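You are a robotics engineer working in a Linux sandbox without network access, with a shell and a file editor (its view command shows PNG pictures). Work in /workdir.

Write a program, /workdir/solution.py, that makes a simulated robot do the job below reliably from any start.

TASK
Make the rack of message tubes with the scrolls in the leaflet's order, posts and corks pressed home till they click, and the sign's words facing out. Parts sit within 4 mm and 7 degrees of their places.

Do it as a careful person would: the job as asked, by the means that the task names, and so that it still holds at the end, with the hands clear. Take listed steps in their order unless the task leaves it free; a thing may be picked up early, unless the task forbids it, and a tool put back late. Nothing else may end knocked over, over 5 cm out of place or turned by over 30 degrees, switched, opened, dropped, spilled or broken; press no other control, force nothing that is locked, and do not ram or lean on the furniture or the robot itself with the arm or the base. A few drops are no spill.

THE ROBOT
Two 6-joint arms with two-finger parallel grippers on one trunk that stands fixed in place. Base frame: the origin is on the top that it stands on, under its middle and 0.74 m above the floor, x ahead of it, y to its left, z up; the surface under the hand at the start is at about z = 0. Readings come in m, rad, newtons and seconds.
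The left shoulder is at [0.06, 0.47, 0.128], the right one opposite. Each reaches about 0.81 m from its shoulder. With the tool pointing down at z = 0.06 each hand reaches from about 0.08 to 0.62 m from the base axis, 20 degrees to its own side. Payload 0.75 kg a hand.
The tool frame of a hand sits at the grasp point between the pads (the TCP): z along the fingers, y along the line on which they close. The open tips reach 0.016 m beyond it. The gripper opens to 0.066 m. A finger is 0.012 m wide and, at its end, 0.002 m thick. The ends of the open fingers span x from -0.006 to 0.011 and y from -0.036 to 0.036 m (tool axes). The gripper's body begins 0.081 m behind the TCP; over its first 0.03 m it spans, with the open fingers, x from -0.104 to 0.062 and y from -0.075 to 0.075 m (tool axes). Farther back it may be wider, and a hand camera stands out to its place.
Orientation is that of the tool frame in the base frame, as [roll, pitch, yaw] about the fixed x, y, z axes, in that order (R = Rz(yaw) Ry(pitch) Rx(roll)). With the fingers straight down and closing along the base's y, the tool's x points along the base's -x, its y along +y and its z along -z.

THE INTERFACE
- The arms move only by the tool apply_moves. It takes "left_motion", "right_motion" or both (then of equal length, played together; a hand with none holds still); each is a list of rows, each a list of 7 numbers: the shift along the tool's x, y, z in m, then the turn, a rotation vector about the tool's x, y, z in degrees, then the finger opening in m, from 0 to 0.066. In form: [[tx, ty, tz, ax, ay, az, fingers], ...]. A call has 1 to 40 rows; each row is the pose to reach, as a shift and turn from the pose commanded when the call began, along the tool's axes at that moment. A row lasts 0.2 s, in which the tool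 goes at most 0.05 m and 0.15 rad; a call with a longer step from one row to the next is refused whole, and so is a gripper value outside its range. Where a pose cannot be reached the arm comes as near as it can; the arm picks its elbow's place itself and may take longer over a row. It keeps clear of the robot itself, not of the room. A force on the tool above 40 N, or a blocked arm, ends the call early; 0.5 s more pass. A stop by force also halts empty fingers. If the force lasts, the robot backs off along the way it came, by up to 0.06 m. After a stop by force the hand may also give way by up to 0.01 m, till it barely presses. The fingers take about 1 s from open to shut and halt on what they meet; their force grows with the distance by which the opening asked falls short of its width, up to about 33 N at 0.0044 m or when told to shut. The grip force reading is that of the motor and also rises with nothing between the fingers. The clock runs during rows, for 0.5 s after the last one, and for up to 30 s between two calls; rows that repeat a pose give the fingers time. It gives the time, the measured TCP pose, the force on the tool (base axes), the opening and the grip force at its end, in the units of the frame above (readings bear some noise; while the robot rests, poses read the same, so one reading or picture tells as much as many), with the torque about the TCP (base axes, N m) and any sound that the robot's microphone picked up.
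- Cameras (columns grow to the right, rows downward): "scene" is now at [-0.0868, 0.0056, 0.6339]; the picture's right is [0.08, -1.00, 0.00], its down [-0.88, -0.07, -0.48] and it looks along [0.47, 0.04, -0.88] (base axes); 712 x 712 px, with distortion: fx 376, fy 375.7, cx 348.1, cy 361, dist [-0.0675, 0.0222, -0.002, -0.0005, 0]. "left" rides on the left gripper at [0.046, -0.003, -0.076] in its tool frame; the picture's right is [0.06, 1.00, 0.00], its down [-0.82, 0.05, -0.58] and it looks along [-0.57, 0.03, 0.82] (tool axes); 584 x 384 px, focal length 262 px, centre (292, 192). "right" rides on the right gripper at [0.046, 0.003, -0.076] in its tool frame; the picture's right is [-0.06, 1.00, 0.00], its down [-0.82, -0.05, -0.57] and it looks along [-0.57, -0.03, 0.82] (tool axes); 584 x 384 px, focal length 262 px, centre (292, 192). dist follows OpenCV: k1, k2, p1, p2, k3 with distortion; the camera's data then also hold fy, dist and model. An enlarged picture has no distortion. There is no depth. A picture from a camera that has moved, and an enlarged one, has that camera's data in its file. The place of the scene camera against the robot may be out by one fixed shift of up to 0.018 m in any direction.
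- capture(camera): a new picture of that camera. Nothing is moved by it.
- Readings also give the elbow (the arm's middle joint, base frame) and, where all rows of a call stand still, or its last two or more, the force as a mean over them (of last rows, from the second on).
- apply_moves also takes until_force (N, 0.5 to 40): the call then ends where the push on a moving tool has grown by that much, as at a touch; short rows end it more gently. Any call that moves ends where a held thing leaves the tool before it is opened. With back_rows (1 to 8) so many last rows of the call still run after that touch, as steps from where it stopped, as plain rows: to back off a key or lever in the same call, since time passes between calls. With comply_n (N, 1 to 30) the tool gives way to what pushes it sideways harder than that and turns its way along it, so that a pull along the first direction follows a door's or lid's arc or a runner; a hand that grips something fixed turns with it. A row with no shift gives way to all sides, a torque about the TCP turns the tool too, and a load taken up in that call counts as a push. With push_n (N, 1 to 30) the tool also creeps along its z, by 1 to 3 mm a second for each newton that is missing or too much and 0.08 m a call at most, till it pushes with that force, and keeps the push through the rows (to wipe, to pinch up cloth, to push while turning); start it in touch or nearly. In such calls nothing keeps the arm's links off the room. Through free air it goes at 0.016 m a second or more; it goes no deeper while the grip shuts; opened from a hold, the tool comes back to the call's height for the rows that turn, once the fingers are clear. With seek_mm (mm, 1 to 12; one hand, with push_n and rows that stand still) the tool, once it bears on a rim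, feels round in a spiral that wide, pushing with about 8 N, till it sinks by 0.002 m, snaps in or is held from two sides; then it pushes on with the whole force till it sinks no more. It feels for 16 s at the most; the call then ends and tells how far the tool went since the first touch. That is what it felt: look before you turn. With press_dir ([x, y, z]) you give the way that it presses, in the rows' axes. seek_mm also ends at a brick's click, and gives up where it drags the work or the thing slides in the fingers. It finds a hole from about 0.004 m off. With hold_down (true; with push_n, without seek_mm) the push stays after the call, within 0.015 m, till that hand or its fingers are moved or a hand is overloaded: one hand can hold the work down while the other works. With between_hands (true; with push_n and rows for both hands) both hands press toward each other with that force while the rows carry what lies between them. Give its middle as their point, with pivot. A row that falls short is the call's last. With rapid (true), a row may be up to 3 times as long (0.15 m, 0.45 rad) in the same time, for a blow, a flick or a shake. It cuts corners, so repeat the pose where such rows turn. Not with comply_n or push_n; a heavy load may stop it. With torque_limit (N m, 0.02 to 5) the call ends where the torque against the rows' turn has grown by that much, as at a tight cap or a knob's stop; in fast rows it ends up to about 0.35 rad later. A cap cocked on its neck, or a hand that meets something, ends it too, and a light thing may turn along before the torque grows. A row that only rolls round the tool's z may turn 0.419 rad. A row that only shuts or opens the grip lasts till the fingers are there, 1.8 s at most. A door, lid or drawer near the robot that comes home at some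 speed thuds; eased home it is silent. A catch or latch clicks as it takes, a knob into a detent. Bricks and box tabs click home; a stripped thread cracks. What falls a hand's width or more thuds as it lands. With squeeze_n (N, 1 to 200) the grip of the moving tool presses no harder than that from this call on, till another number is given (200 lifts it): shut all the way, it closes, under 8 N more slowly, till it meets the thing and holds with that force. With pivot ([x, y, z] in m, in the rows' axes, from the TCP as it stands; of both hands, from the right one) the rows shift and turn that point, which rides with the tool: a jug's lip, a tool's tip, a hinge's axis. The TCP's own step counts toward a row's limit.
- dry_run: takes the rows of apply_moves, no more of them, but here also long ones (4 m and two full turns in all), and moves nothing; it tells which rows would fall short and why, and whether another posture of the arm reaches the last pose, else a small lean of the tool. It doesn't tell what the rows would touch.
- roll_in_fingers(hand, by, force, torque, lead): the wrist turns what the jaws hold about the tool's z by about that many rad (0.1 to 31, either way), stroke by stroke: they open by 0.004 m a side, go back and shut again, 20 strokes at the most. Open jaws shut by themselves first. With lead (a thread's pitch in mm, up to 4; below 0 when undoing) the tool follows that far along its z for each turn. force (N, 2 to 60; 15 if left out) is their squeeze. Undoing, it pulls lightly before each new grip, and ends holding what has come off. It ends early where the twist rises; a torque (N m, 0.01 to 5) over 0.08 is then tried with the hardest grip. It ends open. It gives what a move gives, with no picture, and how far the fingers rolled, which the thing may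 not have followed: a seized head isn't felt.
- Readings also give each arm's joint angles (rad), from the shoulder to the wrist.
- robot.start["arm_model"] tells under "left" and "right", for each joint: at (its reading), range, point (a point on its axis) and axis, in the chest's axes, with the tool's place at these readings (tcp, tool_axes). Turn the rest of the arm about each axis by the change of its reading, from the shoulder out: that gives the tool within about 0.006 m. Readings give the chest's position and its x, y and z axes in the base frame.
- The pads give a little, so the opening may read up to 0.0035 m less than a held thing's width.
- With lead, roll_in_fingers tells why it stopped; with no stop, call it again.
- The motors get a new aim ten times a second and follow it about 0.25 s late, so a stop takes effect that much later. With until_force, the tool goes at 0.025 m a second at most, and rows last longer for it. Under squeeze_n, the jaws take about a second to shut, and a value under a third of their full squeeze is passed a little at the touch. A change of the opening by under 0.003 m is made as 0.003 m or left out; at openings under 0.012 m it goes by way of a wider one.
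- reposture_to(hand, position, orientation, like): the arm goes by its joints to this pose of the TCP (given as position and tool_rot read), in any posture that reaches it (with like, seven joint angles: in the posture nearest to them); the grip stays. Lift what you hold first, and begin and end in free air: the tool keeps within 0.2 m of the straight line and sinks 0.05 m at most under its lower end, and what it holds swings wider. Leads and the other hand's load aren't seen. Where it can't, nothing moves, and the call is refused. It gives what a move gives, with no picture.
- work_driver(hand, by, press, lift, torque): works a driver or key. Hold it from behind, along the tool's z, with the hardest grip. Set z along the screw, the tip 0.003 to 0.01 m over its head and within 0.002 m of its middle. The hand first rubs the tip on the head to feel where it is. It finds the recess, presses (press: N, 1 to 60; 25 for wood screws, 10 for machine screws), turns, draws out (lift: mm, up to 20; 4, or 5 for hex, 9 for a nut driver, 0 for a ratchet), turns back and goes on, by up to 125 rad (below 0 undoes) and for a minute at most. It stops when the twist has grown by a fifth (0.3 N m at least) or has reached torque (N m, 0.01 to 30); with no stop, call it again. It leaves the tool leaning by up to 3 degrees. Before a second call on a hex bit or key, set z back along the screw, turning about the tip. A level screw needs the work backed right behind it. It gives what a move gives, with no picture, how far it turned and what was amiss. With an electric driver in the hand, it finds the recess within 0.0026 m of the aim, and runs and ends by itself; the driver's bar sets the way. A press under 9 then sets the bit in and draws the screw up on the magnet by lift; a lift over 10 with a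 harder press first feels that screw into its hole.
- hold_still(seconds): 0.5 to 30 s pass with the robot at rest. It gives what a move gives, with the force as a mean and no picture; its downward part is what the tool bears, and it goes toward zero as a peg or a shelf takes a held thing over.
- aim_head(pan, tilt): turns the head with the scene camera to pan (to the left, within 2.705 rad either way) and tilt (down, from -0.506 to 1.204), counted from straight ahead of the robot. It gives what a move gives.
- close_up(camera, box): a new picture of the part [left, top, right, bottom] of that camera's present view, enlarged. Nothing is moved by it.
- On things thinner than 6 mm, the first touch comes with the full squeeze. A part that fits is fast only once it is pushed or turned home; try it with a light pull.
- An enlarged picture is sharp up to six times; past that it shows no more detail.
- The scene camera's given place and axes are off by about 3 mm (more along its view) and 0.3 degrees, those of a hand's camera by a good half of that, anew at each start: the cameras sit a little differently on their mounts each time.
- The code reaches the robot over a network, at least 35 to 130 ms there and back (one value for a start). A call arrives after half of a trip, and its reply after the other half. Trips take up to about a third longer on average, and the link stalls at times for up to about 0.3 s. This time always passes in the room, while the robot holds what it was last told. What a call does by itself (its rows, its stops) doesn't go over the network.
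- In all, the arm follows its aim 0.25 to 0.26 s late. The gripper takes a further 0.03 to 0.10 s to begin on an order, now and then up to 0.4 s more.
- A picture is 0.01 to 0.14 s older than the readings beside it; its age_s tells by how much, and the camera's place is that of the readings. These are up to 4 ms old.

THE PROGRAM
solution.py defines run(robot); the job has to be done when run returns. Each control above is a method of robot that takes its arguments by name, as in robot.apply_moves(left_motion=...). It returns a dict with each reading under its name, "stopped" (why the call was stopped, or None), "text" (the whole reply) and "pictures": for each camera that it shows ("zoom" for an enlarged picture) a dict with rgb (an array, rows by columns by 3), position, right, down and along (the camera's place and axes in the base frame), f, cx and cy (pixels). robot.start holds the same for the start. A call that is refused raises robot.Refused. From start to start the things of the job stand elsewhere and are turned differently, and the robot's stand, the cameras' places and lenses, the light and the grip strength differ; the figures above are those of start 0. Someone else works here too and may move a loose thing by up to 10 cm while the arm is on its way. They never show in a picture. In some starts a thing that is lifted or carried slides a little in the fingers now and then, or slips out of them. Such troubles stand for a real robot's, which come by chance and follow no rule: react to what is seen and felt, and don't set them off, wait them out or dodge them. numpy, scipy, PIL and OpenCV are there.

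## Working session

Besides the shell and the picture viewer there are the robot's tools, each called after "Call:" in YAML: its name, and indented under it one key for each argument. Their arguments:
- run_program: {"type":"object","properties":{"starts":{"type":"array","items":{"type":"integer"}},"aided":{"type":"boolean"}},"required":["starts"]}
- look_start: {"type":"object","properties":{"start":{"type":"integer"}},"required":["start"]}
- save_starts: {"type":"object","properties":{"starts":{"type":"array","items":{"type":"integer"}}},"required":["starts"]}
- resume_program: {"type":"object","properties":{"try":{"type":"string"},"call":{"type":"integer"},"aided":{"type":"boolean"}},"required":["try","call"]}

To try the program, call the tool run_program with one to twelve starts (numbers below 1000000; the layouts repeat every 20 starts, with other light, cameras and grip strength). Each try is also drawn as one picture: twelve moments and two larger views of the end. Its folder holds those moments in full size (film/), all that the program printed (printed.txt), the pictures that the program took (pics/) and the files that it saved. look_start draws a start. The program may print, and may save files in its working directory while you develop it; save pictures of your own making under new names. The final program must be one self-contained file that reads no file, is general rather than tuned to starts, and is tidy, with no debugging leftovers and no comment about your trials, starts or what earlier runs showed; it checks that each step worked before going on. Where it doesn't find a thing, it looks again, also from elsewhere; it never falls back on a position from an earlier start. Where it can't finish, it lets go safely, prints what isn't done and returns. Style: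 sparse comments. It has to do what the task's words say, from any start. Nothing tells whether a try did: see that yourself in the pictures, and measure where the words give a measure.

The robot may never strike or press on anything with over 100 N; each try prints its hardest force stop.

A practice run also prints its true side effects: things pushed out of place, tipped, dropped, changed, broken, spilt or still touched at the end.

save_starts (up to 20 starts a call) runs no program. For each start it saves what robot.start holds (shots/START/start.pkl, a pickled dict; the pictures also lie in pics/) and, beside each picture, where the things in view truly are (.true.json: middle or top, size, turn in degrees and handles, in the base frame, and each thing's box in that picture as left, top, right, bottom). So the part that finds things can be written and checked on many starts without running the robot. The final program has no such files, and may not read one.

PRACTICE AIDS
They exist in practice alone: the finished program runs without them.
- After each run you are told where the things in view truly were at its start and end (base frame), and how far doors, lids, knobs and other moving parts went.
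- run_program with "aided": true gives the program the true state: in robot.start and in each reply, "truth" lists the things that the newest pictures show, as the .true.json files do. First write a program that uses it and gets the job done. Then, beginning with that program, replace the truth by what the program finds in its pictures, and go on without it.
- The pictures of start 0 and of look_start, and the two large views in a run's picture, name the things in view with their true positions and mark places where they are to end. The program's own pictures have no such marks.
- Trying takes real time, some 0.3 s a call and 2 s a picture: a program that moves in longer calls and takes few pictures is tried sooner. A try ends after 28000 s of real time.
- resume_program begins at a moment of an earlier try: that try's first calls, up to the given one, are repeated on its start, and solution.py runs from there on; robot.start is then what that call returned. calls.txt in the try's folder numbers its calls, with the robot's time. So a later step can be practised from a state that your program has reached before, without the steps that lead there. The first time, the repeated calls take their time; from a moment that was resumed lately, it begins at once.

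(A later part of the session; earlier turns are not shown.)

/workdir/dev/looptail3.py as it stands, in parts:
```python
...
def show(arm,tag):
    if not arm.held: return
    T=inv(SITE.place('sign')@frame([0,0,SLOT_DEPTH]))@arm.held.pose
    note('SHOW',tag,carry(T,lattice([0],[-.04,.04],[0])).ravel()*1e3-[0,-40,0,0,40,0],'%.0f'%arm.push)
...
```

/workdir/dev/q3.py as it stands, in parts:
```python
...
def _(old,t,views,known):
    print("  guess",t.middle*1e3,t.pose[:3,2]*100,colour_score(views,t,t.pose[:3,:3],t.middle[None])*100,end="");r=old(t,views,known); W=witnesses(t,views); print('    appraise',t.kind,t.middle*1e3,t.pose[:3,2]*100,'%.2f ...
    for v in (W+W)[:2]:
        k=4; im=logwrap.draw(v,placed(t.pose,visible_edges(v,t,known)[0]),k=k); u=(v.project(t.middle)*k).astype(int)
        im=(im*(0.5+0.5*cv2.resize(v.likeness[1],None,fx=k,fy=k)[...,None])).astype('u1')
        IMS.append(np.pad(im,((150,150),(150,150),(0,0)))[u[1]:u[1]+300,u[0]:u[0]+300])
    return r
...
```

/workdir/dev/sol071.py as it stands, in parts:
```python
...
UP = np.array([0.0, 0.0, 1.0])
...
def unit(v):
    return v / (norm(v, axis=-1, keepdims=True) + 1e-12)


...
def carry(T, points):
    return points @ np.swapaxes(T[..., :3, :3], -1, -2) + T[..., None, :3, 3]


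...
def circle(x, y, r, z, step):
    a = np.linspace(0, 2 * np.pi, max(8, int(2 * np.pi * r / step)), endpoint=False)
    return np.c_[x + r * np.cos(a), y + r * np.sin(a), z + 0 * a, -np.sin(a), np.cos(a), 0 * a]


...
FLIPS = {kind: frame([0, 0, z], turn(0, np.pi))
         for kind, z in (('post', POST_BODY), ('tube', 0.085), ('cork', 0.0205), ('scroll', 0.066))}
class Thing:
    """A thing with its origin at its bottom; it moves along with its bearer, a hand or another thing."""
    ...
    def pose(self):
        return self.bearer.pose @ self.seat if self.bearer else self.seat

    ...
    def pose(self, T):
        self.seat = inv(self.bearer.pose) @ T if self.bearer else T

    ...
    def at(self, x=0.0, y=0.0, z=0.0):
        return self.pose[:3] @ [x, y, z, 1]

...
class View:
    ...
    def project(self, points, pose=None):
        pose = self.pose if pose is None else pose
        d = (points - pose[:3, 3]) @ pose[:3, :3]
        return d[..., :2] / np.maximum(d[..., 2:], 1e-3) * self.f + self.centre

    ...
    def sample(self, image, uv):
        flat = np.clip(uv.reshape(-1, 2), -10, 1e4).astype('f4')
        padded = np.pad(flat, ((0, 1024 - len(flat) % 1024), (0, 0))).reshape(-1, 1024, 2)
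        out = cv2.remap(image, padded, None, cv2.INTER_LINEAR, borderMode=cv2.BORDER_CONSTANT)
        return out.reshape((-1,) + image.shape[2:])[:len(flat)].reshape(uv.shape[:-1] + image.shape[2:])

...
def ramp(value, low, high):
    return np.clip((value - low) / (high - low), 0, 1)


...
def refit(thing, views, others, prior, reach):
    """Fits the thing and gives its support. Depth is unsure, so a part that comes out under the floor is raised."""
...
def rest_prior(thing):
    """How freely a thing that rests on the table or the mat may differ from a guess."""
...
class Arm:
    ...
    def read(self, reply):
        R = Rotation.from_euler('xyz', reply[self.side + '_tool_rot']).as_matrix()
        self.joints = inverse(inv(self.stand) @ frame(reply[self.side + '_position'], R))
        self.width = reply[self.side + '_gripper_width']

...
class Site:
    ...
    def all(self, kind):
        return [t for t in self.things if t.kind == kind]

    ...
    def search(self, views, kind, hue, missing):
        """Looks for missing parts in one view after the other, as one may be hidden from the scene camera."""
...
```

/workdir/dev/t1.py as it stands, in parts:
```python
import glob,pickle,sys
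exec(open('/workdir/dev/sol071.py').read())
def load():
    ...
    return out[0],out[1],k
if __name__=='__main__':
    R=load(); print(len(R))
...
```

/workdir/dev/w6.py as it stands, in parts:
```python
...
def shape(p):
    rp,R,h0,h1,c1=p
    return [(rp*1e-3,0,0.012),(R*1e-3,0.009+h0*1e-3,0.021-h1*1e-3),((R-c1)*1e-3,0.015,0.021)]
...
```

View /workdir/v/a.png

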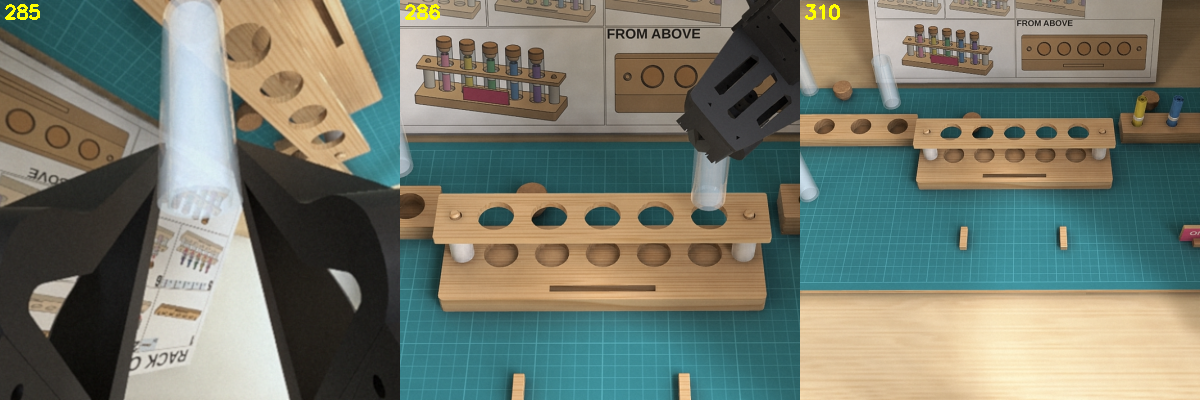

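```bash
cd /workdir && ls -d runs/0[5-7]*_start* | wc -l; cat runs/0[5-7]*_start*/printed.txt | grep -v DROP | sed 's/row [0-9]*/row N/' | cut -c1-100 | sort | uniq -c | sort -rn | head -40; grep -l 'held off' runs/0[4-7]*/printed.txt; python3 - <<'E'
import glob,re,numpy as np
rows=[]
for f in sorted(glob.glob('/workdir/runs/0[5-7]*/notes.txt')):
    L=open(f).read().split('\n')
    for i,l in enumerate(L):
        m=re.search(r'ENTER (\w+) (\w+) tilt (\d+)',l)
        if m and i+1<len(L) and 'peck' in L[i+1] and i+2<len(L) and 'peck' in L[i+2]:
            v=[float(x) for x in re.search(r'peck \[(.*?)\]',L[i+1]).group(1).split()]
            rows.append((f[14:26],m.group(1),m.group(2),int(m.group(3)),*v[:3],float(L[i+1].split('push')[1])))
print(len(rows))
for k in ('post','plate','tube','scroll','cork','sign'):
    for lo,hi in ((0,8),(8,18),(18,27),(27,37),(37,90)):
        a=np.array([r[4:] for r in rows if r[1]==k and lo<=r[3]<hi])
        if len(a): print(k,lo,len(a),'xy',np.percentile(np.hypot(a[:,0],a[:,1]),[50,90,100]).round(1),'z',np.percentile(a[:,2],[0,5,50,95,100]).round(1))
print([r for r in rows if r[6]<-3])
E
```

```text
95
     17 setback: the tube can't be gripped as it is needed
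     14 setback: the cork is not where it was
      9 setback: the tube is not where it was
      8 setback: the post is not where it was
      7 setback: the tube is held the wrong way round
      5 setback: the sign isn't seated
      5 setback: no sign is to be seen
      5 setback: no scroll is to be seen
      4 setback: the scroll didn't go into its tube
      4 setback: the fingers missed the scroll
      4 setback: stopped in row N (left hand): the held thing left the tool; the commanded pose is now the m
      4 setback: no tube is to be seen
      4 setback: no cork is to be seen
      2 setback: the tube has left its place
      2 setback: the base is not where it was
      2 setback: no room for the left hand with the tube
      2 not done: too many setbacks; still to mount: 4 x scroll, 5 x cork, 1 x sign
      2 not done: too many setbacks; still to mount: 1 x sign
      2 not done too many setbacks
      1 setback: the sign has left its place
      1 setback: the sign didn't go into its slot
      1 setback: the scroll is not where it was
      1 setback: the right hand was held off its way
      1 setback: the cork has left its place
      1 setback: no room for the right hand with the tube
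      1 setback: no room for the right hand with the sign
      1 setback: no room for the right hand with the cork
      1 not done: too many setbacks; still to mount: 2 x tube, 5 x scroll, 5 x cork, 1 x sign
      1 not done: too many setbacks; still to mount: 1 x tube, 5 x scroll, 5 x cork, 1 x sign
      1 CRASH KeyError('t')
runs/074_start6/printed.txt
1137
post 0 72 xy [1.2 1.8 2.4] z [-3.3 -1.5 -0.5  0.5  1. ]
post 8 38 xy [1.  1.9 2.2] z [-3.  -1.4 -0.4  0.6  0.8]
post 18 1 xy [1.6 1.6 1.6] z [-2.5 -2.5 -2.5 -2.5 -2.5]
post 37 24 xy [1.2 2.  2.3] z [-1.6 -1.5 -0.3  0.8  1.4]
plate 8 59 xy [0.9 1.6 2.2] z [-4.  -2.9 -0.9  0.9  3.5]
plate 18 1 xy [0.6 0.6 0.6] z [0.1 0.1 0.1 0.1 0.1]
tube 8 37 xy [0.9 1.7 2.4] z [-4.9 -3.1 -1.1  1.   4. ]
tube 18 88 xy [1.2 1.9 2.9] z [-3.9 -3.1 -0.2  1.5  2.8]
tube 27 96 xy [1.3 2.  4.5] z [-5.1 -1.6 -0.4  1.8  3.3]
tube 37 90 xy [1.3 1.9 7.7] z [-1.7 -1.2 -0.1  1.4 23.5]
scroll 8 69 xy [1.2 2.1 3.5] z [-4.3 -2.9 -0.9  1.7  4. ]
scroll 18 56 xy [1.2 2.1 3.5] z [-3.5 -2.7 -0.9  1.   2.1]
scroll 27 99 xy [1.3 2.2 3. ] z [-5.5 -3.3 -0.2  3.   5.8]
scroll 37 41 xy [1.3 2.  2.8] z [-5.7 -2.6 -0.1  1.4  4.4]
cork 0 9 xy [1.1 1.3 1.4] z [-3.5 -2.9 -0.9  3.3  5.8]
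cork 8 171 xy [ 1.1  2.  29. ] z [-10.2  -2.9  -0.3   1.2   8.5]
cork 18 49 xy [1.1 2.  2.7] z [-3.7 -2.5 -0.4  1.9  3.5]
cork 27 33 xy [1.  1.9 2.2] z [-1.5 -1.2  0.   1.3  1.6]
cork 37 13 xy [1.1 1.5 2.3] z [-1.2 -1.   0.1  1.4  1.9]
sign 8 91 xy [1.6 2.6 4.1] z [-5.5 -4.3 -0.6  0.6  2. ]
[('052_start91/', 'sign', 'right', 8, 2.8, -0.5, -3.1, -5.2), ('054_start100', 'plate', 'left', 11, 0.6, 1.2, -3.5, -1.9), ('054_start100', 'scroll', 'right', 32, 0.3, -0.3, -5.5, -13.5), ('054_start100', 'sign', 'right', 10, -0.3, -2.2, -5.1, -0.9), ('054_start101', 'tube', 'left', 32, 0.1, 0.1, -5.1, -15.2), ('054_start101', 'cork', 'left', 12, 0.3, -0.7, -3.7, -18.3), ('054_start103', 'cork', 'right', 12, 1.2, 0.3, -3.5, -16.3), ('054_start104', 'sign', 'right', 10, -0.4, -0.7, -3.2, -2.7), ('055_start108', 'cork', 'left', 7, -0.5, 1.1, -3.5, 2.1), ('055_start108', 'sign', 'right', 10, 0.3, -1.2, -3.5, -1.7), ('055_start111', 'tube', 'left', 22, 0.4, 0.4, -3.2, -8.3), ('055_start112', 'scroll', 'right', 11, 0.9, -2.7, -4.3, -17.8), ('055_start113', 'tube', 'left', 22, 1.2, 0.5, -3.3, -2.5), ('055_start113', 'sign', 'right', 9, 1.1, -2.6, -3.7, -1.7), ('055_start115', 'sign', 'right', 10, 2.5, -0.5, -3.4, -3.8), ('057_start109', 'cork', 'right', 22, 1.0, -1.5, -3.7, -9.1), ('057_start116', 'scroll', 'right', 11, 0.1, -0.1, -4.0, -14.0), ('057_start117', 'scroll', 'right', 41, 0.9, -0.4, -5.1, -16.9), ('057_start119', 'scroll', 'right', 32, 2.6, -1.4, -3.2, -3.6), ('057_start133', 'cork', 'right', 12, -15.2, -24.7, -10.2, 18.8), ('058_start120', 'sign', 'right', 10, 1.2, -0.4, -4.8, -6.0), ('058_start124', 'scroll', 'right', 42, 0.2, -0.2, -5.7, -13.1), ('058_start124', 'scroll', 'right', 32, 0.2, 0.4, -3.1, -19.2), ('058_start124', 'sign', 'right', 10, 0.3, -1.1, -3.4, -1.2), ('058_start126',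 'tube', 'left', 22, 0.6, 1.4, -3.7, -7.3), ('058_start140', 'scroll', 'right', 32, 0.9, -1.2, -5.3, -12.1), ('058_start153', 'tube', 'left', 22, 0.2, 0.8, -3.6, -12.7), ('058_start153', 'cork', 'left', 12, 0.2, 1.2, -4.2, -17.7), ('061_start202', 'tube', 'left', 22, -0.6, 0.4, -3.9, -5.9), ('061_start202', 'scroll', 'right', 22, 2.4, -2.5, -3.5, 1.3), ('066_start221', 'plate', 'left', 12, -0.4, 0.5, -4.0, -5.2), ('066_start221', 'tube', 'left', 12, 0.2, 0.5, -3.1, -14.7), ('066_start221', 'cork', 'left', 11, 0.3, 0.3, -3.7, -17.4), ('066_start224', 'sign', 'right', 11, 1.1, -1.8, -4.4, -2.0), ('066_start232', 'scroll', 'right', 12, 2.0, -0.6, -3.4, -19.8), ('066_start236', 'scroll', 'right', 32, 0.6, -1.4, -3.4, -9.6), ('067_start240', 'post', 'right', 1, -0.4, -0.8, -3.3, -1.9), ('067_start240', 'scroll', 'right', 32, 0.6, -0.7, -3.3, -13.7), ('067_start240', 'sign', 'right', 10, 0.1, -1.7, -4.6, -2.4), ('067_start247', 'cork', 'right', 11, 0.6, -0.9, -4.0, -17.1), ('067_start247', 'sign', 'right', 10, 1.1, -1.2, -3.1, -2.9), ('067_start251', 'cork', 'left', 12, 0.5, 0.5, -4.9, -17.8), ('067_start254', 'tube', 'left', 12, 0.1, 0.6, -3.3, -2.5), ('067_start254', 'scroll', 'right', 32, 1.1, -1.2, -3.5, -2.1), ('067_start254', 'cork', 'left', 12, 1.9, 0.6, -3.3, -14.2), ('067_start254', 'cork', 'right', 12, 0.5, -1.7, -4.3, -4.0), ('070_start264', 'sign', 'right', 10, 0.0, -1.6, -4.2, -1.5), ('070_start264', 'sign', 'right', 10, 2.3, -1.2, -3.1, -2.4), ('070_start264', 'sign', 'right', 9, 0.8, -3.1, -5.5, -1.0), ('070_start268', 'scroll', 'right', 32, 0.9, -0.5, -4.1, -13.3), ('073_start311', 'tube', 'left', 12, 0.4, 0.0, -4.9, -17.8), ('074_start6/n', 'tube', 'right', 31, 4.4, 0.8, -4.8, -9.0), ('074_start9/n', 'plate', 'left', 12, 0.6, 1.2, -3.2, -0.2)]
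```

```bash
cd /workdir && cat > dev/t2.py <<'E'
exec(open('/workdir/dev/t1.py').read().split("if __name__")[0])
sys.path.insert(0,'/workdir/dev'); import logwrap
R=load(); ctx=sys.argv[1]; hand=int(sys.argv[2]); n=int(sys.argv[3])
rs=[r for r in R if r['ctx']==ctx and r['hand']==hand and not r['lying']]
neg=[r for r in rs if r['t'].pose[2,2]<0]; pos=[r for r in rs if r['t'].pose[2,2]>0]
print(len(neg),len(pos))
ims=[]
for r in neg[::max(1,len(neg)//n)][:n]+pos[::len(pos)//n][:n]:
    im=r['rgb']; k=300/max(im.shape[0],im.shape[1]*2); im=cv2.resize(im,None,fx=k,fy=k,interpolation=cv2.INTER_AREA if k<1 else cv2.INTER_CUBIC)
    o=np.zeros((300,150,3),'u1'); o[:im.shape[0],:im.shape[1]]=im[:300,:150]; cv2.putText(o,'%s %d'%(r['run'].split('start')[1],r['call']),(2,12),0,.4,(255,255,0),1); ims.append(o)
logwrap.show(ims,n)
E
python3 dev/t2.py hold 0 11; cp v/a.png v/b.png; python3 dev/t2.py inspect 0 11; python3 -c "
import cv2,numpy as np
a,b=cv2.imread('v/b.png'),cv2.imread('v/a.png'); print(a.shape,b.shape); cv2.imwrite('v/a.png',np.vstack([a,b]))"
```

```text
29 204
10 200
(600, 1650, 3) (600, 1650, 3)
```

View /workdir/v/a.png

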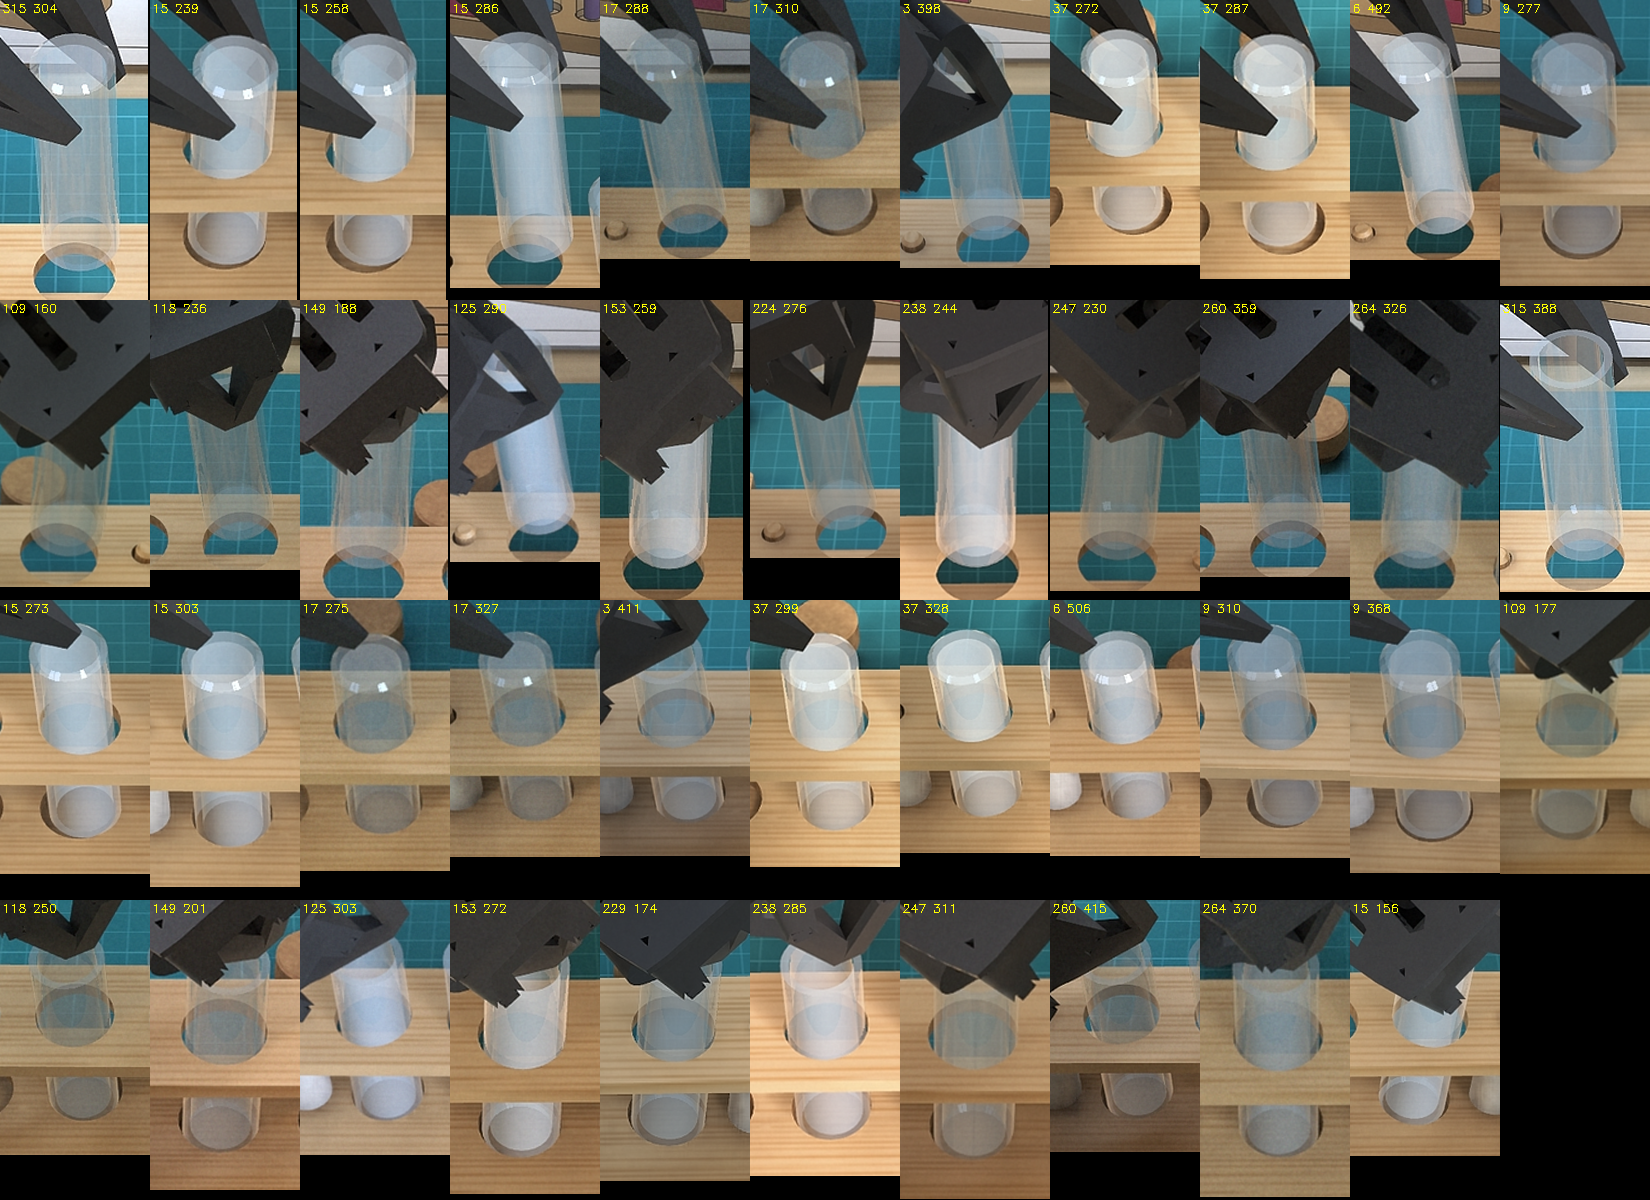

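```bash
cd /workdir && cat > dev/t3.py <<'E'
exec(open('/workdir/dev/t1.py').read().split("if __name__")[0])
import collections
def veil(view, tube, z):
    """How much an end of a tube hides the ground, against its body: less for the open end. Also how sure that is."""
    end = tube.at(z=z)
    ray, inward = unit(end - view.eye), unit(tube.middle - end)
    side = unit(np.cross(ray, inward))
    half = 0.010 * abs(ray @ inward)
    rows = end + np.multiply.outer([np.array([-0.45, 0, 0.45]) * half, 1.3 * half + np.array([0.003, 0.005, 0.007])], np.cross(side, ray))
    on, off = (view.project(rows[:, :, None] + np.outer(u, side)) for u in (np.linspace(-0.006, 0.006, 7), [-0.016, 0.016]))
    d = norm(view.sample(view.tones, on)[:, :, :, None] - view.sample(view.tones, off)[:, :, None], axis=-1)
    disc, body = np.median(d, (1, 2, 3))
    clear = min(view.sample(view.free, on).mean(), view.sample(view.free, off).mean())
    bg=view.sample(view.tones,off).reshape(-1,2); even=norm(bg-np.median(bg,0),axis=1).mean()
    return disc/(body+1e-6), body, half*100, clear, even
R=[r for r in load() if r['lying'] and r['ctx'] in('see','survey')]
print(len(R))
rows=[]
for r in R:
    for e,z in (('top',.085),('bot',.002)):
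        rows.append((e=='top',r['hand'],*veil(r['v'],r['t'],z)))
A=np.array(rows,float)
def show(name,m):
    print(name,' | '.join('%d %s'%((m&(A[:,0]==k)).sum(),np.percentile(A[m&(A[:,0]==k),2],[0,10,50,90,100]).round(2) if (m&(A[:,0]==k)).any() else '') for k in (1,0)))
ok=A[:,5]>.95
for lo,hi in ((0,.1),(.1,.2),(.2,.3),(.3,.5),(.5,.7),(.7,1)): show('half %.1f'%lo,ok&(A[:,4]>=lo)&(A[:,4]<hi))
ok&=A[:,4]>.2
for lo,hi in ((0,.1),(.1,.15),(.15,.2),(.2,.3),(.3,.5),(.5,2)): show('body %.2f'%lo,ok&(A[:,3]>=lo)&(A[:,3]<hi))
for lo,hi in ((0,.02),(.02,.04),(.04,.08),(.08,.16),(.16,2)): show('even %.2f'%lo,ok&(A[:,6]>=lo)&(A[:,6]<hi))
for h in (0,1): show('hand %d'%h,ok&(A[:,1]==h)&(A[:,6]<.08))
Ev=collections.defaultdict(list)
for r in R: Ev[r['run'],r['call'],r['id'],r['ctx']].append(r)
out=[]
for k,rs in Ev.items():
    def vote(t,rs):
        s=0
        for r in rs:
            for z,sg in ((.085,-1),(.002,1)):
                ra,b,h,c,ev=veil(r['v'],t,z); s+=sg*np.clip(ra-.78,-.2,.2)*ramp(h,.1,.3)*(c>.95)*ramp(ev/b,.4,.15)*ramp(b,.05,.15)
        return s
    t=rs[0]['t']; vs=[r['v'] for r in rs] if k[3]=='survey' else [rs[0]['v']]
    a,b=Thing('tube',t.pose.copy()),Thing('tube',t.pose@FLIPS['tube'])
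    own,other=(refit(x,vs,[],rest_prior(x),.004) for x in (a,b))
    rr=rs if k[3]=='survey' else rs[:1]
    out.append((k[3]=='see',own-other,vote(a,rr),vote(b,rr),vote(a,rs),vote(b,rs),k[0],k[1]))
for s in (0,1):
    O=np.array([o[1:6] for o in out if o[0]==s]); print('see' if s else 'survey',len(O))
    for n,c in (('edge',O[:,0]),('veil',(O[:,1]-O[:,2])/2),('veil all',(O[:,3]-O[:,4])/2)): print('  ',n,np.sort(c)[:12].round(2),np.median(c).round(2))
for o in out:
    if o[1]<0 or o[2]-o[3]<0.04: print(o[0],np.round(o[1:6],2),o[6:])
E
python3 dev/t3.py
```

```text
221
half 0.0 3 [0.59 0.6  0.66 0.79 0.82] | 8 [0.72 0.73 0.84 2.9  7.29]
half 0.1 19 [0.74 0.76 0.81 0.92 0.93] | 1 [0.92 0.92 0.92 0.92 0.92]
half 0.2 6 [0.51 0.51 0.53 0.55 0.56] | 0 
half 0.3 13 [0.31 0.58 0.67 0.94 1.  ] | 38 [0.33 0.57 0.9  1.03 1.24]
half 0.5 92 [0.41 0.59 0.68 0.91 1.03] | 127 [0.48 0.78 0.96 1.04 1.43]
half 0.7 48 [0.41 0.56 0.68 0.79 1.6 ] | 31 [0.36 0.65 1.01 1.95 2.22]
body 0.00 3 [0.58 0.61 0.73 1.43 1.6 ] | 2 [1.71 1.76 1.95 2.14 2.19]
body 0.10 4 [0.41 0.45 0.53 0.54 0.55] | 3 [1.02 1.04 1.14 1.21 1.23]
body 0.15 7 [0.66 0.67 0.77 0.87 0.88] | 4 [0.88 0.92 1.05 1.09 1.09]
body 0.20 74 [0.31 0.57 0.66 0.79 1.03] | 68 [0.33 0.58 0.86 1.06 2.22]
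body 0.30 55 [0.41 0.58 0.68 0.8  0.85] | 78 [0.41 0.8  0.96 1.12 2.08]
body 0.50 16 [0.83 0.86 0.91 0.92 0.95] | 41 [0.87 0.93 0.98 1.03 1.05]
even 0.00 93 [0.41 0.57 0.66 0.84 1.03] | 88 [0.55 0.73 0.93 1.03 1.14]
even 0.02 41 [0.31 0.59 0.71 0.91 0.98] | 61 [0.48 0.78 0.97 1.05 1.21]
even 0.04 17 [0.55 0.58 0.68 0.84 1.6 ] | 22 [0.67 0.84 0.97 1.26 2.19]
even 0.08 7 [0.53 0.65 0.81 0.88 0.89] | 16 [0.33 0.39 0.98 1.12 1.23]
even 0.16 1 [0.8 0.8 0.8 0.8 0.8] | 9 [0.41 0.48 1.65 2.11 2.22]
hand 0 59 [0.56 0.6  0.68 0.9  0.93] | 75 [0.67 0.82 0.96 1.03 1.11]
hand 1 92 [0.31 0.54 0.67 0.82 1.6 ] | 96 [0.48 0.7  0.94 1.09 2.19]
survey 38
   edge [-0.02 -0.01 -0.01 -0.    0.01  0.01  0.01  0.01  0.01  0.02  0.02  0.02] 0.03
   veil [-0.05 -0.01  0.    0.05  0.07  0.08  0.09  0.16  0.17  0.18  0.18  0.2 ] 0.33
   veil all [-0.05 -0.01  0.    0.05  0.07  0.08  0.09  0.16  0.17  0.18  0.18  0.2 ] 0.33
see 63
   edge [-0.09 -0.07 -0.06 -0.05 -0.02  0.01  0.01  0.01  0.01  0.02  0.02  0.03] 0.05
   veil [-0.2  -0.18 -0.18 -0.1  -0.07 -0.01  0.    0.03  0.07  0.08  0.08  0.08] nan
   veil all [-0.28 -0.2  -0.18 -0.12 -0.1  -0.01  0.02  0.07  0.08  0.09  0.09  0.1 ] nan
False [ 0.01 -0.14 -0.04 -0.14 -0.04] ('057_start109', 40)
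False [ 0.02 -0.05 -0.06 -0.05 -0.06] ('057_start149', 40)
True [ 0.01 -0.2   0.2  -0.2   0.2 ] ('058_start128', 327)
True [ 0.01 -0.2   0.17 -0.2   0.36] ('058_start128', 332)
False [-0.01 -0.17 -0.26 -0.17 -0.26] ('058_start169', 40)
False [-0.    0.21 -0.16  0.21 -0.16] ('066_start229', 40)
False [-0.01  0.18 -0.22  0.18 -0.22] ('070_start263', 465)
False [-0.02  0.67 -0.76  0.67 -0.76] ('073_start315', 290)
True [-0.09  0.2  -0.19  0.2  -0.19] ('073_start315', 295)
True [-0.07  0.13 -0.08  0.18 -0.06] ('/074_start15', 217)
True [-0.02 -0.    0.02 -0.    0.02] ('074_start3', 365)
True [-0.05 -0.1   0.1  -0.1   0.1 ] ('074_start3', 389)
False [0.02 0.01 0.03 0.01 0.03] ('/074_start37', 40)
True [-0.06 -0.07  0.07 -0.1   0.13] ('/074_start37', 249)
True [ 0.07  0.   -0.    0.02 -0.02] ('/074_start37', 303)
True [ 0.01 -0.18  0.18 -0.18  0.18] ('074_start6', 483)/workdir/dev/t3.py:39: RuntimeWarning: invalid value encountered in scalar divide
  ra,b,h,c,ev=veil(r['v'],t,z); s+=sg*np.clip(ra-.78,-.2,.2)*ramp(h,.1,.3)*(c>.95)*ramp(ev/b,.4,.15)*ramp(b,.05,.15)
```

```bash
cd /workdir && cat > dev/t4.py <<'E'
exec(open('/workdir/dev/t3.py').read().split("R=[r for")[0])
sys.path.insert(0,'/workdir/dev'); import logwrap
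R=[r for r in load() if r['lying'] and r['ctx'] in('see','survey')]
ims=[]
for a in sys.argv[1:]:
    run,call=a.split(':')
    for r in R:
        if r['run'].endswith('start'+run) and r['call']==int(call):
            v,t=r['v'],r['t']; k=260/max(v.size); im=cv2.resize(r['rgb'],None,fx=k,fy=k,interpolation=cv2.INTER_CUBIC)
            o=np.zeros((270,270,3),'u1'); o[:im.shape[0],:im.shape[1]]=im
            for z,c in ((.085,(255,0,0)),(.002,(0,0,255))):
                for p in v.project(carry(t.pose,circle(0,0,.010,z,.005)[:,:3])): cv2.circle(o,tuple(((p+.5)*k).astype(int).tolist()),1,c,-1)
            cv2.putText(o,a+' %.2f %.2f'%(veil(v,t,.085)[0],veil(v,t,.002)[0]),(2,264),0,.5,(255,255,0),1); ims.append(o)
logwrap.show(ims,6)
E
python3 dev/t4.py 128:327 128:332 6:483 3:389 37:249 109:40 169:40 149:40 37:303 3:365
```

```text
(no output)
```

View /workdir/v/a.png

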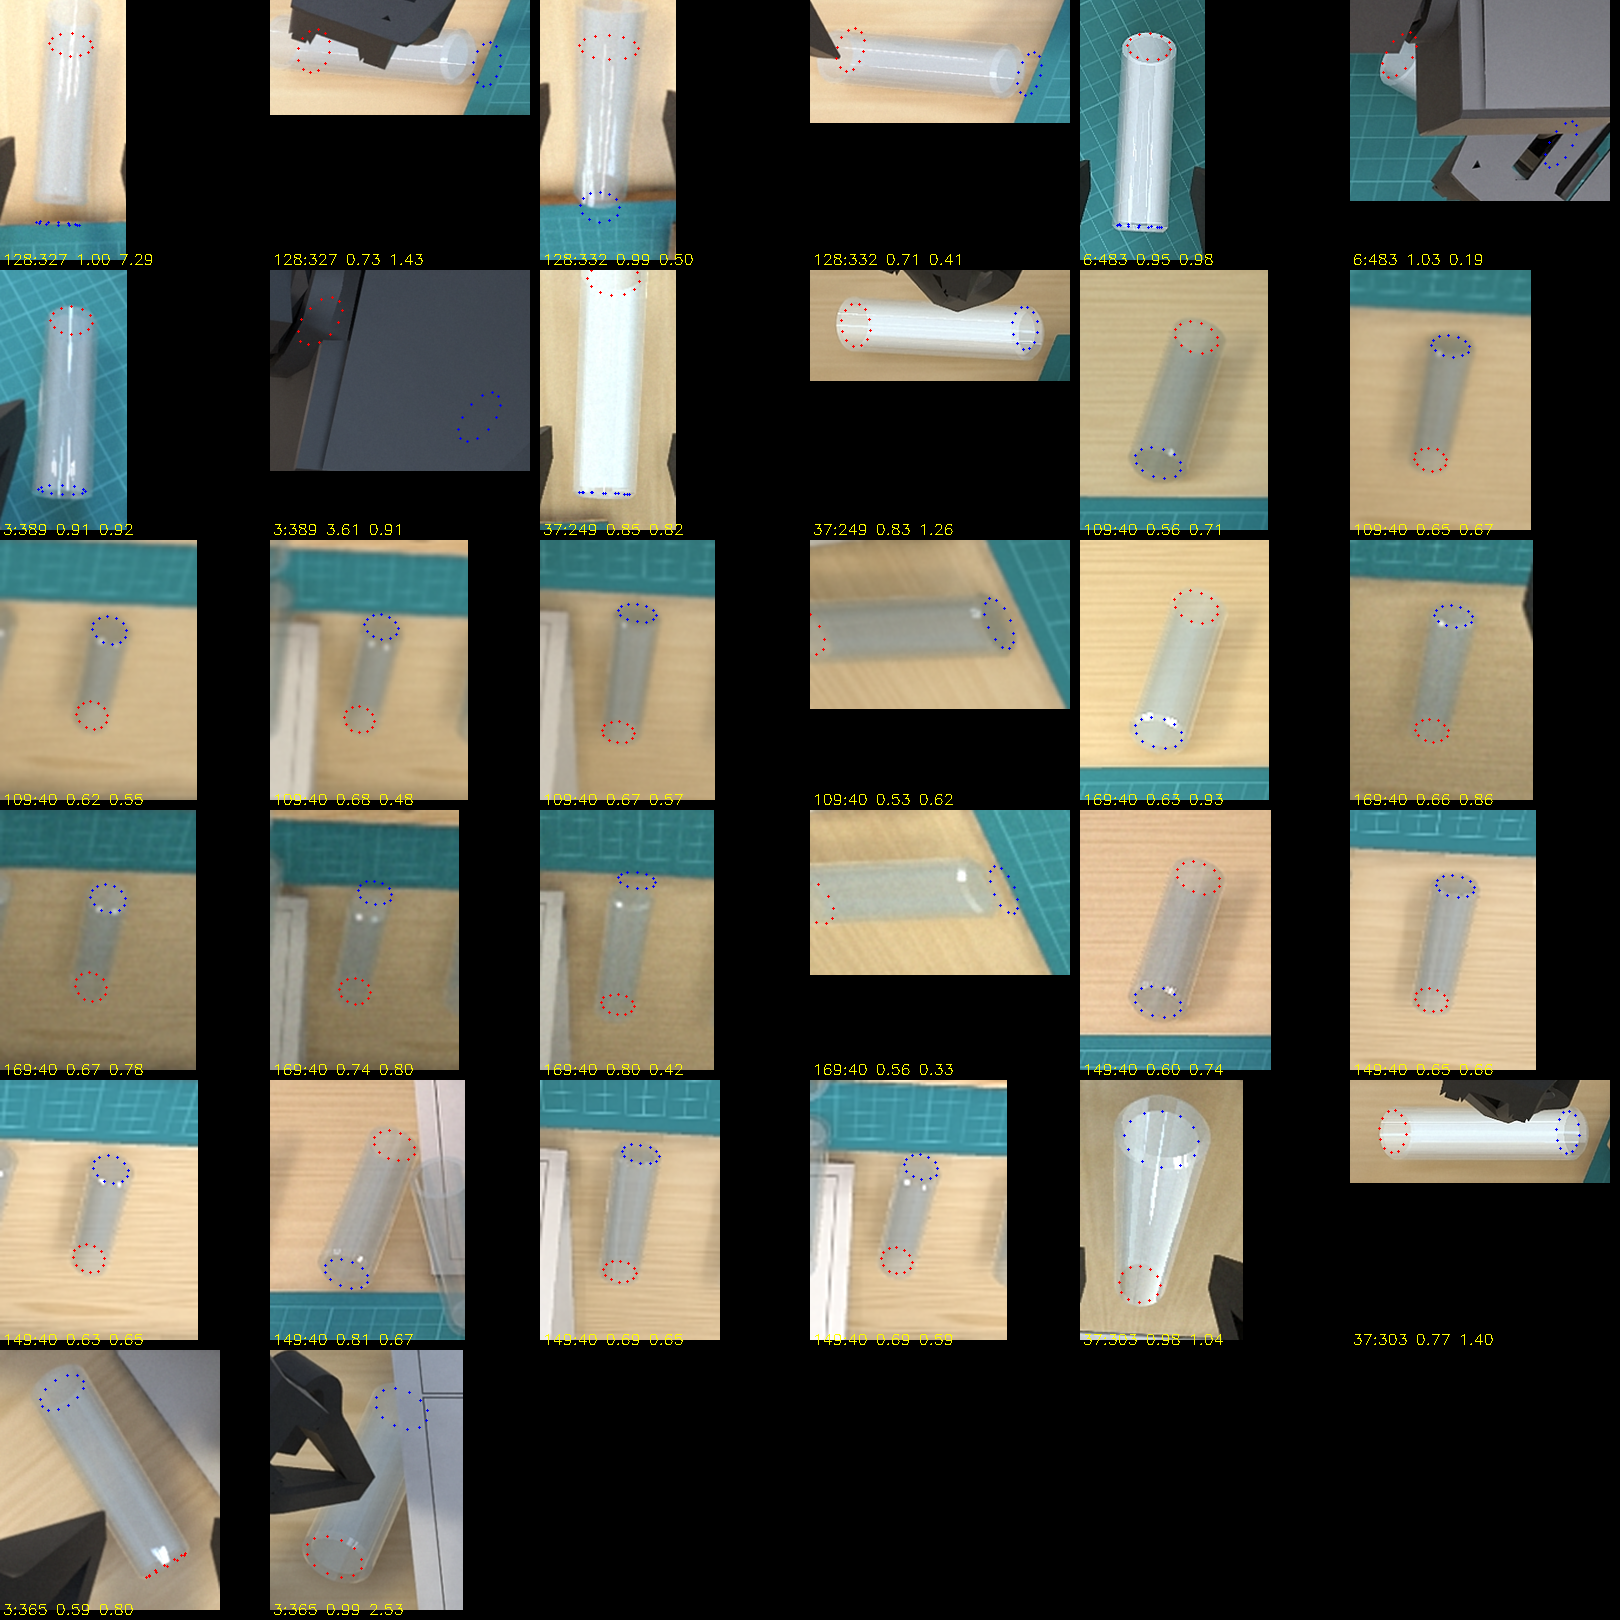

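```bash
cd /workdir && cat > dev/t5.py <<'E'
exec(open('/workdir/dev/t1.py').read().split("if __name__")[0])
import collections
def space(view,name):
    I=view.image
    if name=='tones': return view.tones
    if name=='chroma': return np.dstack([I[...,0]-I[...,2],I[...,1]-(I[...,0]+I[...,2])/2])
    if name=='lin':
        I=(I/255)**2.2; return np.dstack([I[...,0]-I[...,2],I[...,1]-(I[...,0]+I[...,2])/2])
    if name=='rgb': return I
    if name=='mix': return np.dstack([I[...,0]-I[...,2],I[...,1]-(I[...,0]+I[...,2])/2,.3*I.mean(2)])
def mouth_vote(view, tube, name, alphas=(.55,.7,.85), cap=.45, U=.005):
    img=space(view,name).astype('f4')
    z = np.arange(-0.035, tube.length + 0.035, 0.001)
    spine = carry(tube.pose, np.outer(z, UP))
    rays = unit(spine - view.eye)
    side = np.cross(rays, tube.pose[:3, 2])
    sine = norm(side, axis=1); 
    uv = view.project(spine[:, None] + np.r_[-0.016,np.linspace(-U,U,5),0.016][:, None] * unit(side)[:, None])
    c = view.sample(img, uv)
    on=np.median(c[:,1:-1],1)
    haze = norm(on[:,None]-c[:,[0,-1]],axis=2)
    free=(view.sample(view.free, uv) > 0.9).all(1)
    mid=free&(abs(z-tube.length/2)<.025)
    if mid.sum()<5: return 0,0
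    haze=haze/(np.median(haze[mid],0)+1e-6)
    w=free*sine*ramp(abs(haze[:,0]-haze[:,1]),.5,.2)
    haze=haze.mean(1)
    h=np.sqrt(1-sine**2)/sine
    s=z-np.arange(-.015,.0151,.001)[:,None]
    covered=ramp(tube.length/2+.012*h-abs(s-tube.length/2),-.001,.001)
    cost=[]
    for end in (tube.length,0):
        mouth=ramp(.010*h-abs(s-end),-.001,.001)
        model=covered*(1-np.multiply.outer(1-np.array(alphas),mouth))
        C=(np.minimum(abs(haze-model),cap)**2)@w
        cost.append(C.min())
    return cost[1]-cost[0],min(cost)
if __name__=='__main__':
  R=[r for r in load() if r['lying'] and r['ctx'] in('see','survey')]
  Ev=collections.defaultdict(list)
  for r in R: Ev[r['run'],r['call'],r['id'],r['ctx']].append(r)
  for name in ('tones','chroma','lin','rgb','mix'):
    for r in R: r['vote']=mouth_vote(r['v'],r['t'],name)
    print(name)
    for lab,sel in (('see hand',lambda r:r['ctx']=='see' and r['hand']),('see scene',lambda r:r['ctx']=='see' and not r['hand']),('sur hand',lambda r:r['ctx']!='see' and r['hand']),('sur scene',lambda r:r['ctx']!='see' and not r['hand'])):
        v=np.array([r['vote'][0] for r in R if sel(r)]); print('  ',lab,len(v),'neg',(v<-.01).sum(),np.sort(v)[:6].round(2),np.percentile(v,[25,50,75]).round(2))
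    for ctx in ('see','survey'):
        v=np.array([sum(r['vote'][0] for r in rs) for k,rs in Ev.items() if k[3]==ctx]); print('  all',ctx,np.sort(v)[:10].round(2),np.median(v).round(2))
E
python3 dev/t5.py
```

```text
tones
   see hand 63 neg 4 [-0.27 -0.16 -0.11 -0.04  0.06  0.09] [0.23 0.75 1.68]
   see scene 63 neg 14 [-0.58 -0.31 -0.31 -0.23 -0.16 -0.15] [0.   0.07 0.32]
   sur hand 60 neg 7 [-0.96 -0.3  -0.15 -0.13 -0.07 -0.07] [0.37 1.08 1.46]
   sur scene 35 neg 0 [0.   0.12 0.17 0.19 0.2  0.27] [0.58 0.96 1.37]
  all see [-0.27 -0.16 -0.11 -0.04  0.07  0.16  0.22  0.24  0.25  0.27] 0.89
  all survey [-0.51  0.    0.39  0.43  0.56  0.56  0.89  1.17  1.24  1.31] 2.48
chroma
   see hand 63 neg 4 [-0.78 -0.38 -0.29 -0.02  0.01  0.05] [0.45 0.69 1.4 ]
   see scene 63 neg 15 [-0.6  -0.42 -0.38 -0.35 -0.24 -0.23] [0.   0.03 0.39]
   sur hand 60 neg 5 [-0.46 -0.28 -0.17 -0.15 -0.08 -0.01] [0.5  1.03 1.54]
   sur scene 35 neg 1 [-0.09  0.17  0.22  0.32  0.41  0.55] [0.75 1.03 1.53]
  all see [-0.78 -0.62 -0.29 -0.02  0.01  0.01  0.22  0.33  0.43  0.45] 0.99
  all survey [-0.09  0.08  0.19  0.95  1.22  1.36  1.45  1.45  1.54  1.63] 2.56
lin
   see hand 63 neg 12 [-1.2  -1.14 -0.97 -0.96 -0.46 -0.43] [0.16 0.49 0.86]
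   see scene 63 neg 24 [-0.68 -0.52 -0.49 -0.45 -0.43 -0.43] [-0.18  0.    0.43]
   sur hand 60 neg 7 [-0.81 -0.73 -0.71 -0.35 -0.32 -0.29] [0.37 0.97 1.25]
   sur scene 35 neg 1 [-0.12  0.1   0.15  0.31  0.44  0.56] [0.64 1.16 1.53]
  all see [-1.21 -1.19 -0.69 -0.66 -0.46 -0.46 -0.26 -0.26 -0.26 -0.22] 0.69
  all survey [-0.36 -0.19 -0.12  0.47  0.63  1.16  1.4   1.46  1.5   1.56] 2.3
rgb
   see hand 63 neg 15 [-1.   -0.55 -0.53 -0.45 -0.39 -0.33] [-0.    0.5   1.24]
   see scene 63 neg 18 [-1.06 -0.71 -0.58 -0.5  -0.49 -0.43] [-0.07  0.    0.77]
   sur hand 60 neg 3 [-0.34 -0.1  -0.05  0.11  0.16  0.2 ] [0.87 1.36 1.58]
   sur scene 35 neg 3 [-0.22 -0.21 -0.03  0.1   0.18  0.2 ] [0.88 1.35 1.6 ]
  all see [-1.19 -1.   -0.64 -0.33 -0.24 -0.23 -0.2  -0.17 -0.16 -0.1 ] 0.86
  all survey [0.1  0.32 0.35 1.14 1.35 1.58 1.68 1.83 1.86 1.98] 3.03
mix
   see hand 63 neg 4 [-0.74 -0.35 -0.29 -0.03  0.01  0.11] [0.45 0.68 1.39]
   see scene 63 neg 15 [-0.41 -0.4  -0.32 -0.29 -0.24 -0.21] [0.   0.17 0.37]
   sur hand 60 neg 5 [-0.38 -0.35 -0.28 -0.17 -0.06  0.01] [0.52 1.06 1.53]
   sur scene 35 neg 1 [-0.03  0.13  0.28  0.29  0.53  0.64] [0.72 1.15 1.57]
  all see [-0.74 -0.59 -0.29 -0.03  0.11  0.21  0.24  0.28  0.31  0.42] 1.0
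  all survey [-0.03  0.08  0.3   0.99  1.22  1.38  1.39  1.57  1.66  1.68] 2.59
```

```bash
cd /workdir && cat > dev/t6.py <<'E'
exec(open('/workdir/dev/t5.py').read().split("if __name__==")[0].replace("exec(open('/workdir/dev/t1.py').read().split(\"if __name__\")[0])",open('/workdir/dev/t1.py').read().split("if __name__")[0]))
sys.path.insert(0,'/workdir/dev'); import logwrap
R=[r for r in load() if r['lying'] and r['ctx'] in('see','survey')]
ims=[]
for r in R:
    vt=[mouth_vote(r['v'],r['t'],n) for n in ('tones','mix')]
    if min(vt[0][0],vt[1][0])<-.1 and (r['hand'] or r['ctx']!='see'):
        v,t=r['v'],r['t']; k=260/max(v.size); im=cv2.resize(r['rgb'],None,fx=k,fy=k,interpolation=cv2.INTER_CUBIC)
        o=np.zeros((290,270,3),'u1'); o[:im.shape[0],:im.shape[1]]=im
        for z,c in ((.085,(255,0,0)),(.002,(0,0,255))):
            for p in v.project(carry(t.pose,circle(0,0,.010,z,.005)[:,:3])): cv2.circle(o,tuple(((p+.5)*k).astype(int).tolist()),1,c,-1)
        cv2.putText(o,'%s:%d %.1f/%.1f %.1f/%.1f'%(r['run'].split('start')[1],r['call'],*vt[0],*vt[1]),(2,280),0,.5,(255,255,0),1); ims.append(o)
logwrap.show(ims,6)
E
python3 dev/t6.py
```

```text
(no output)
```

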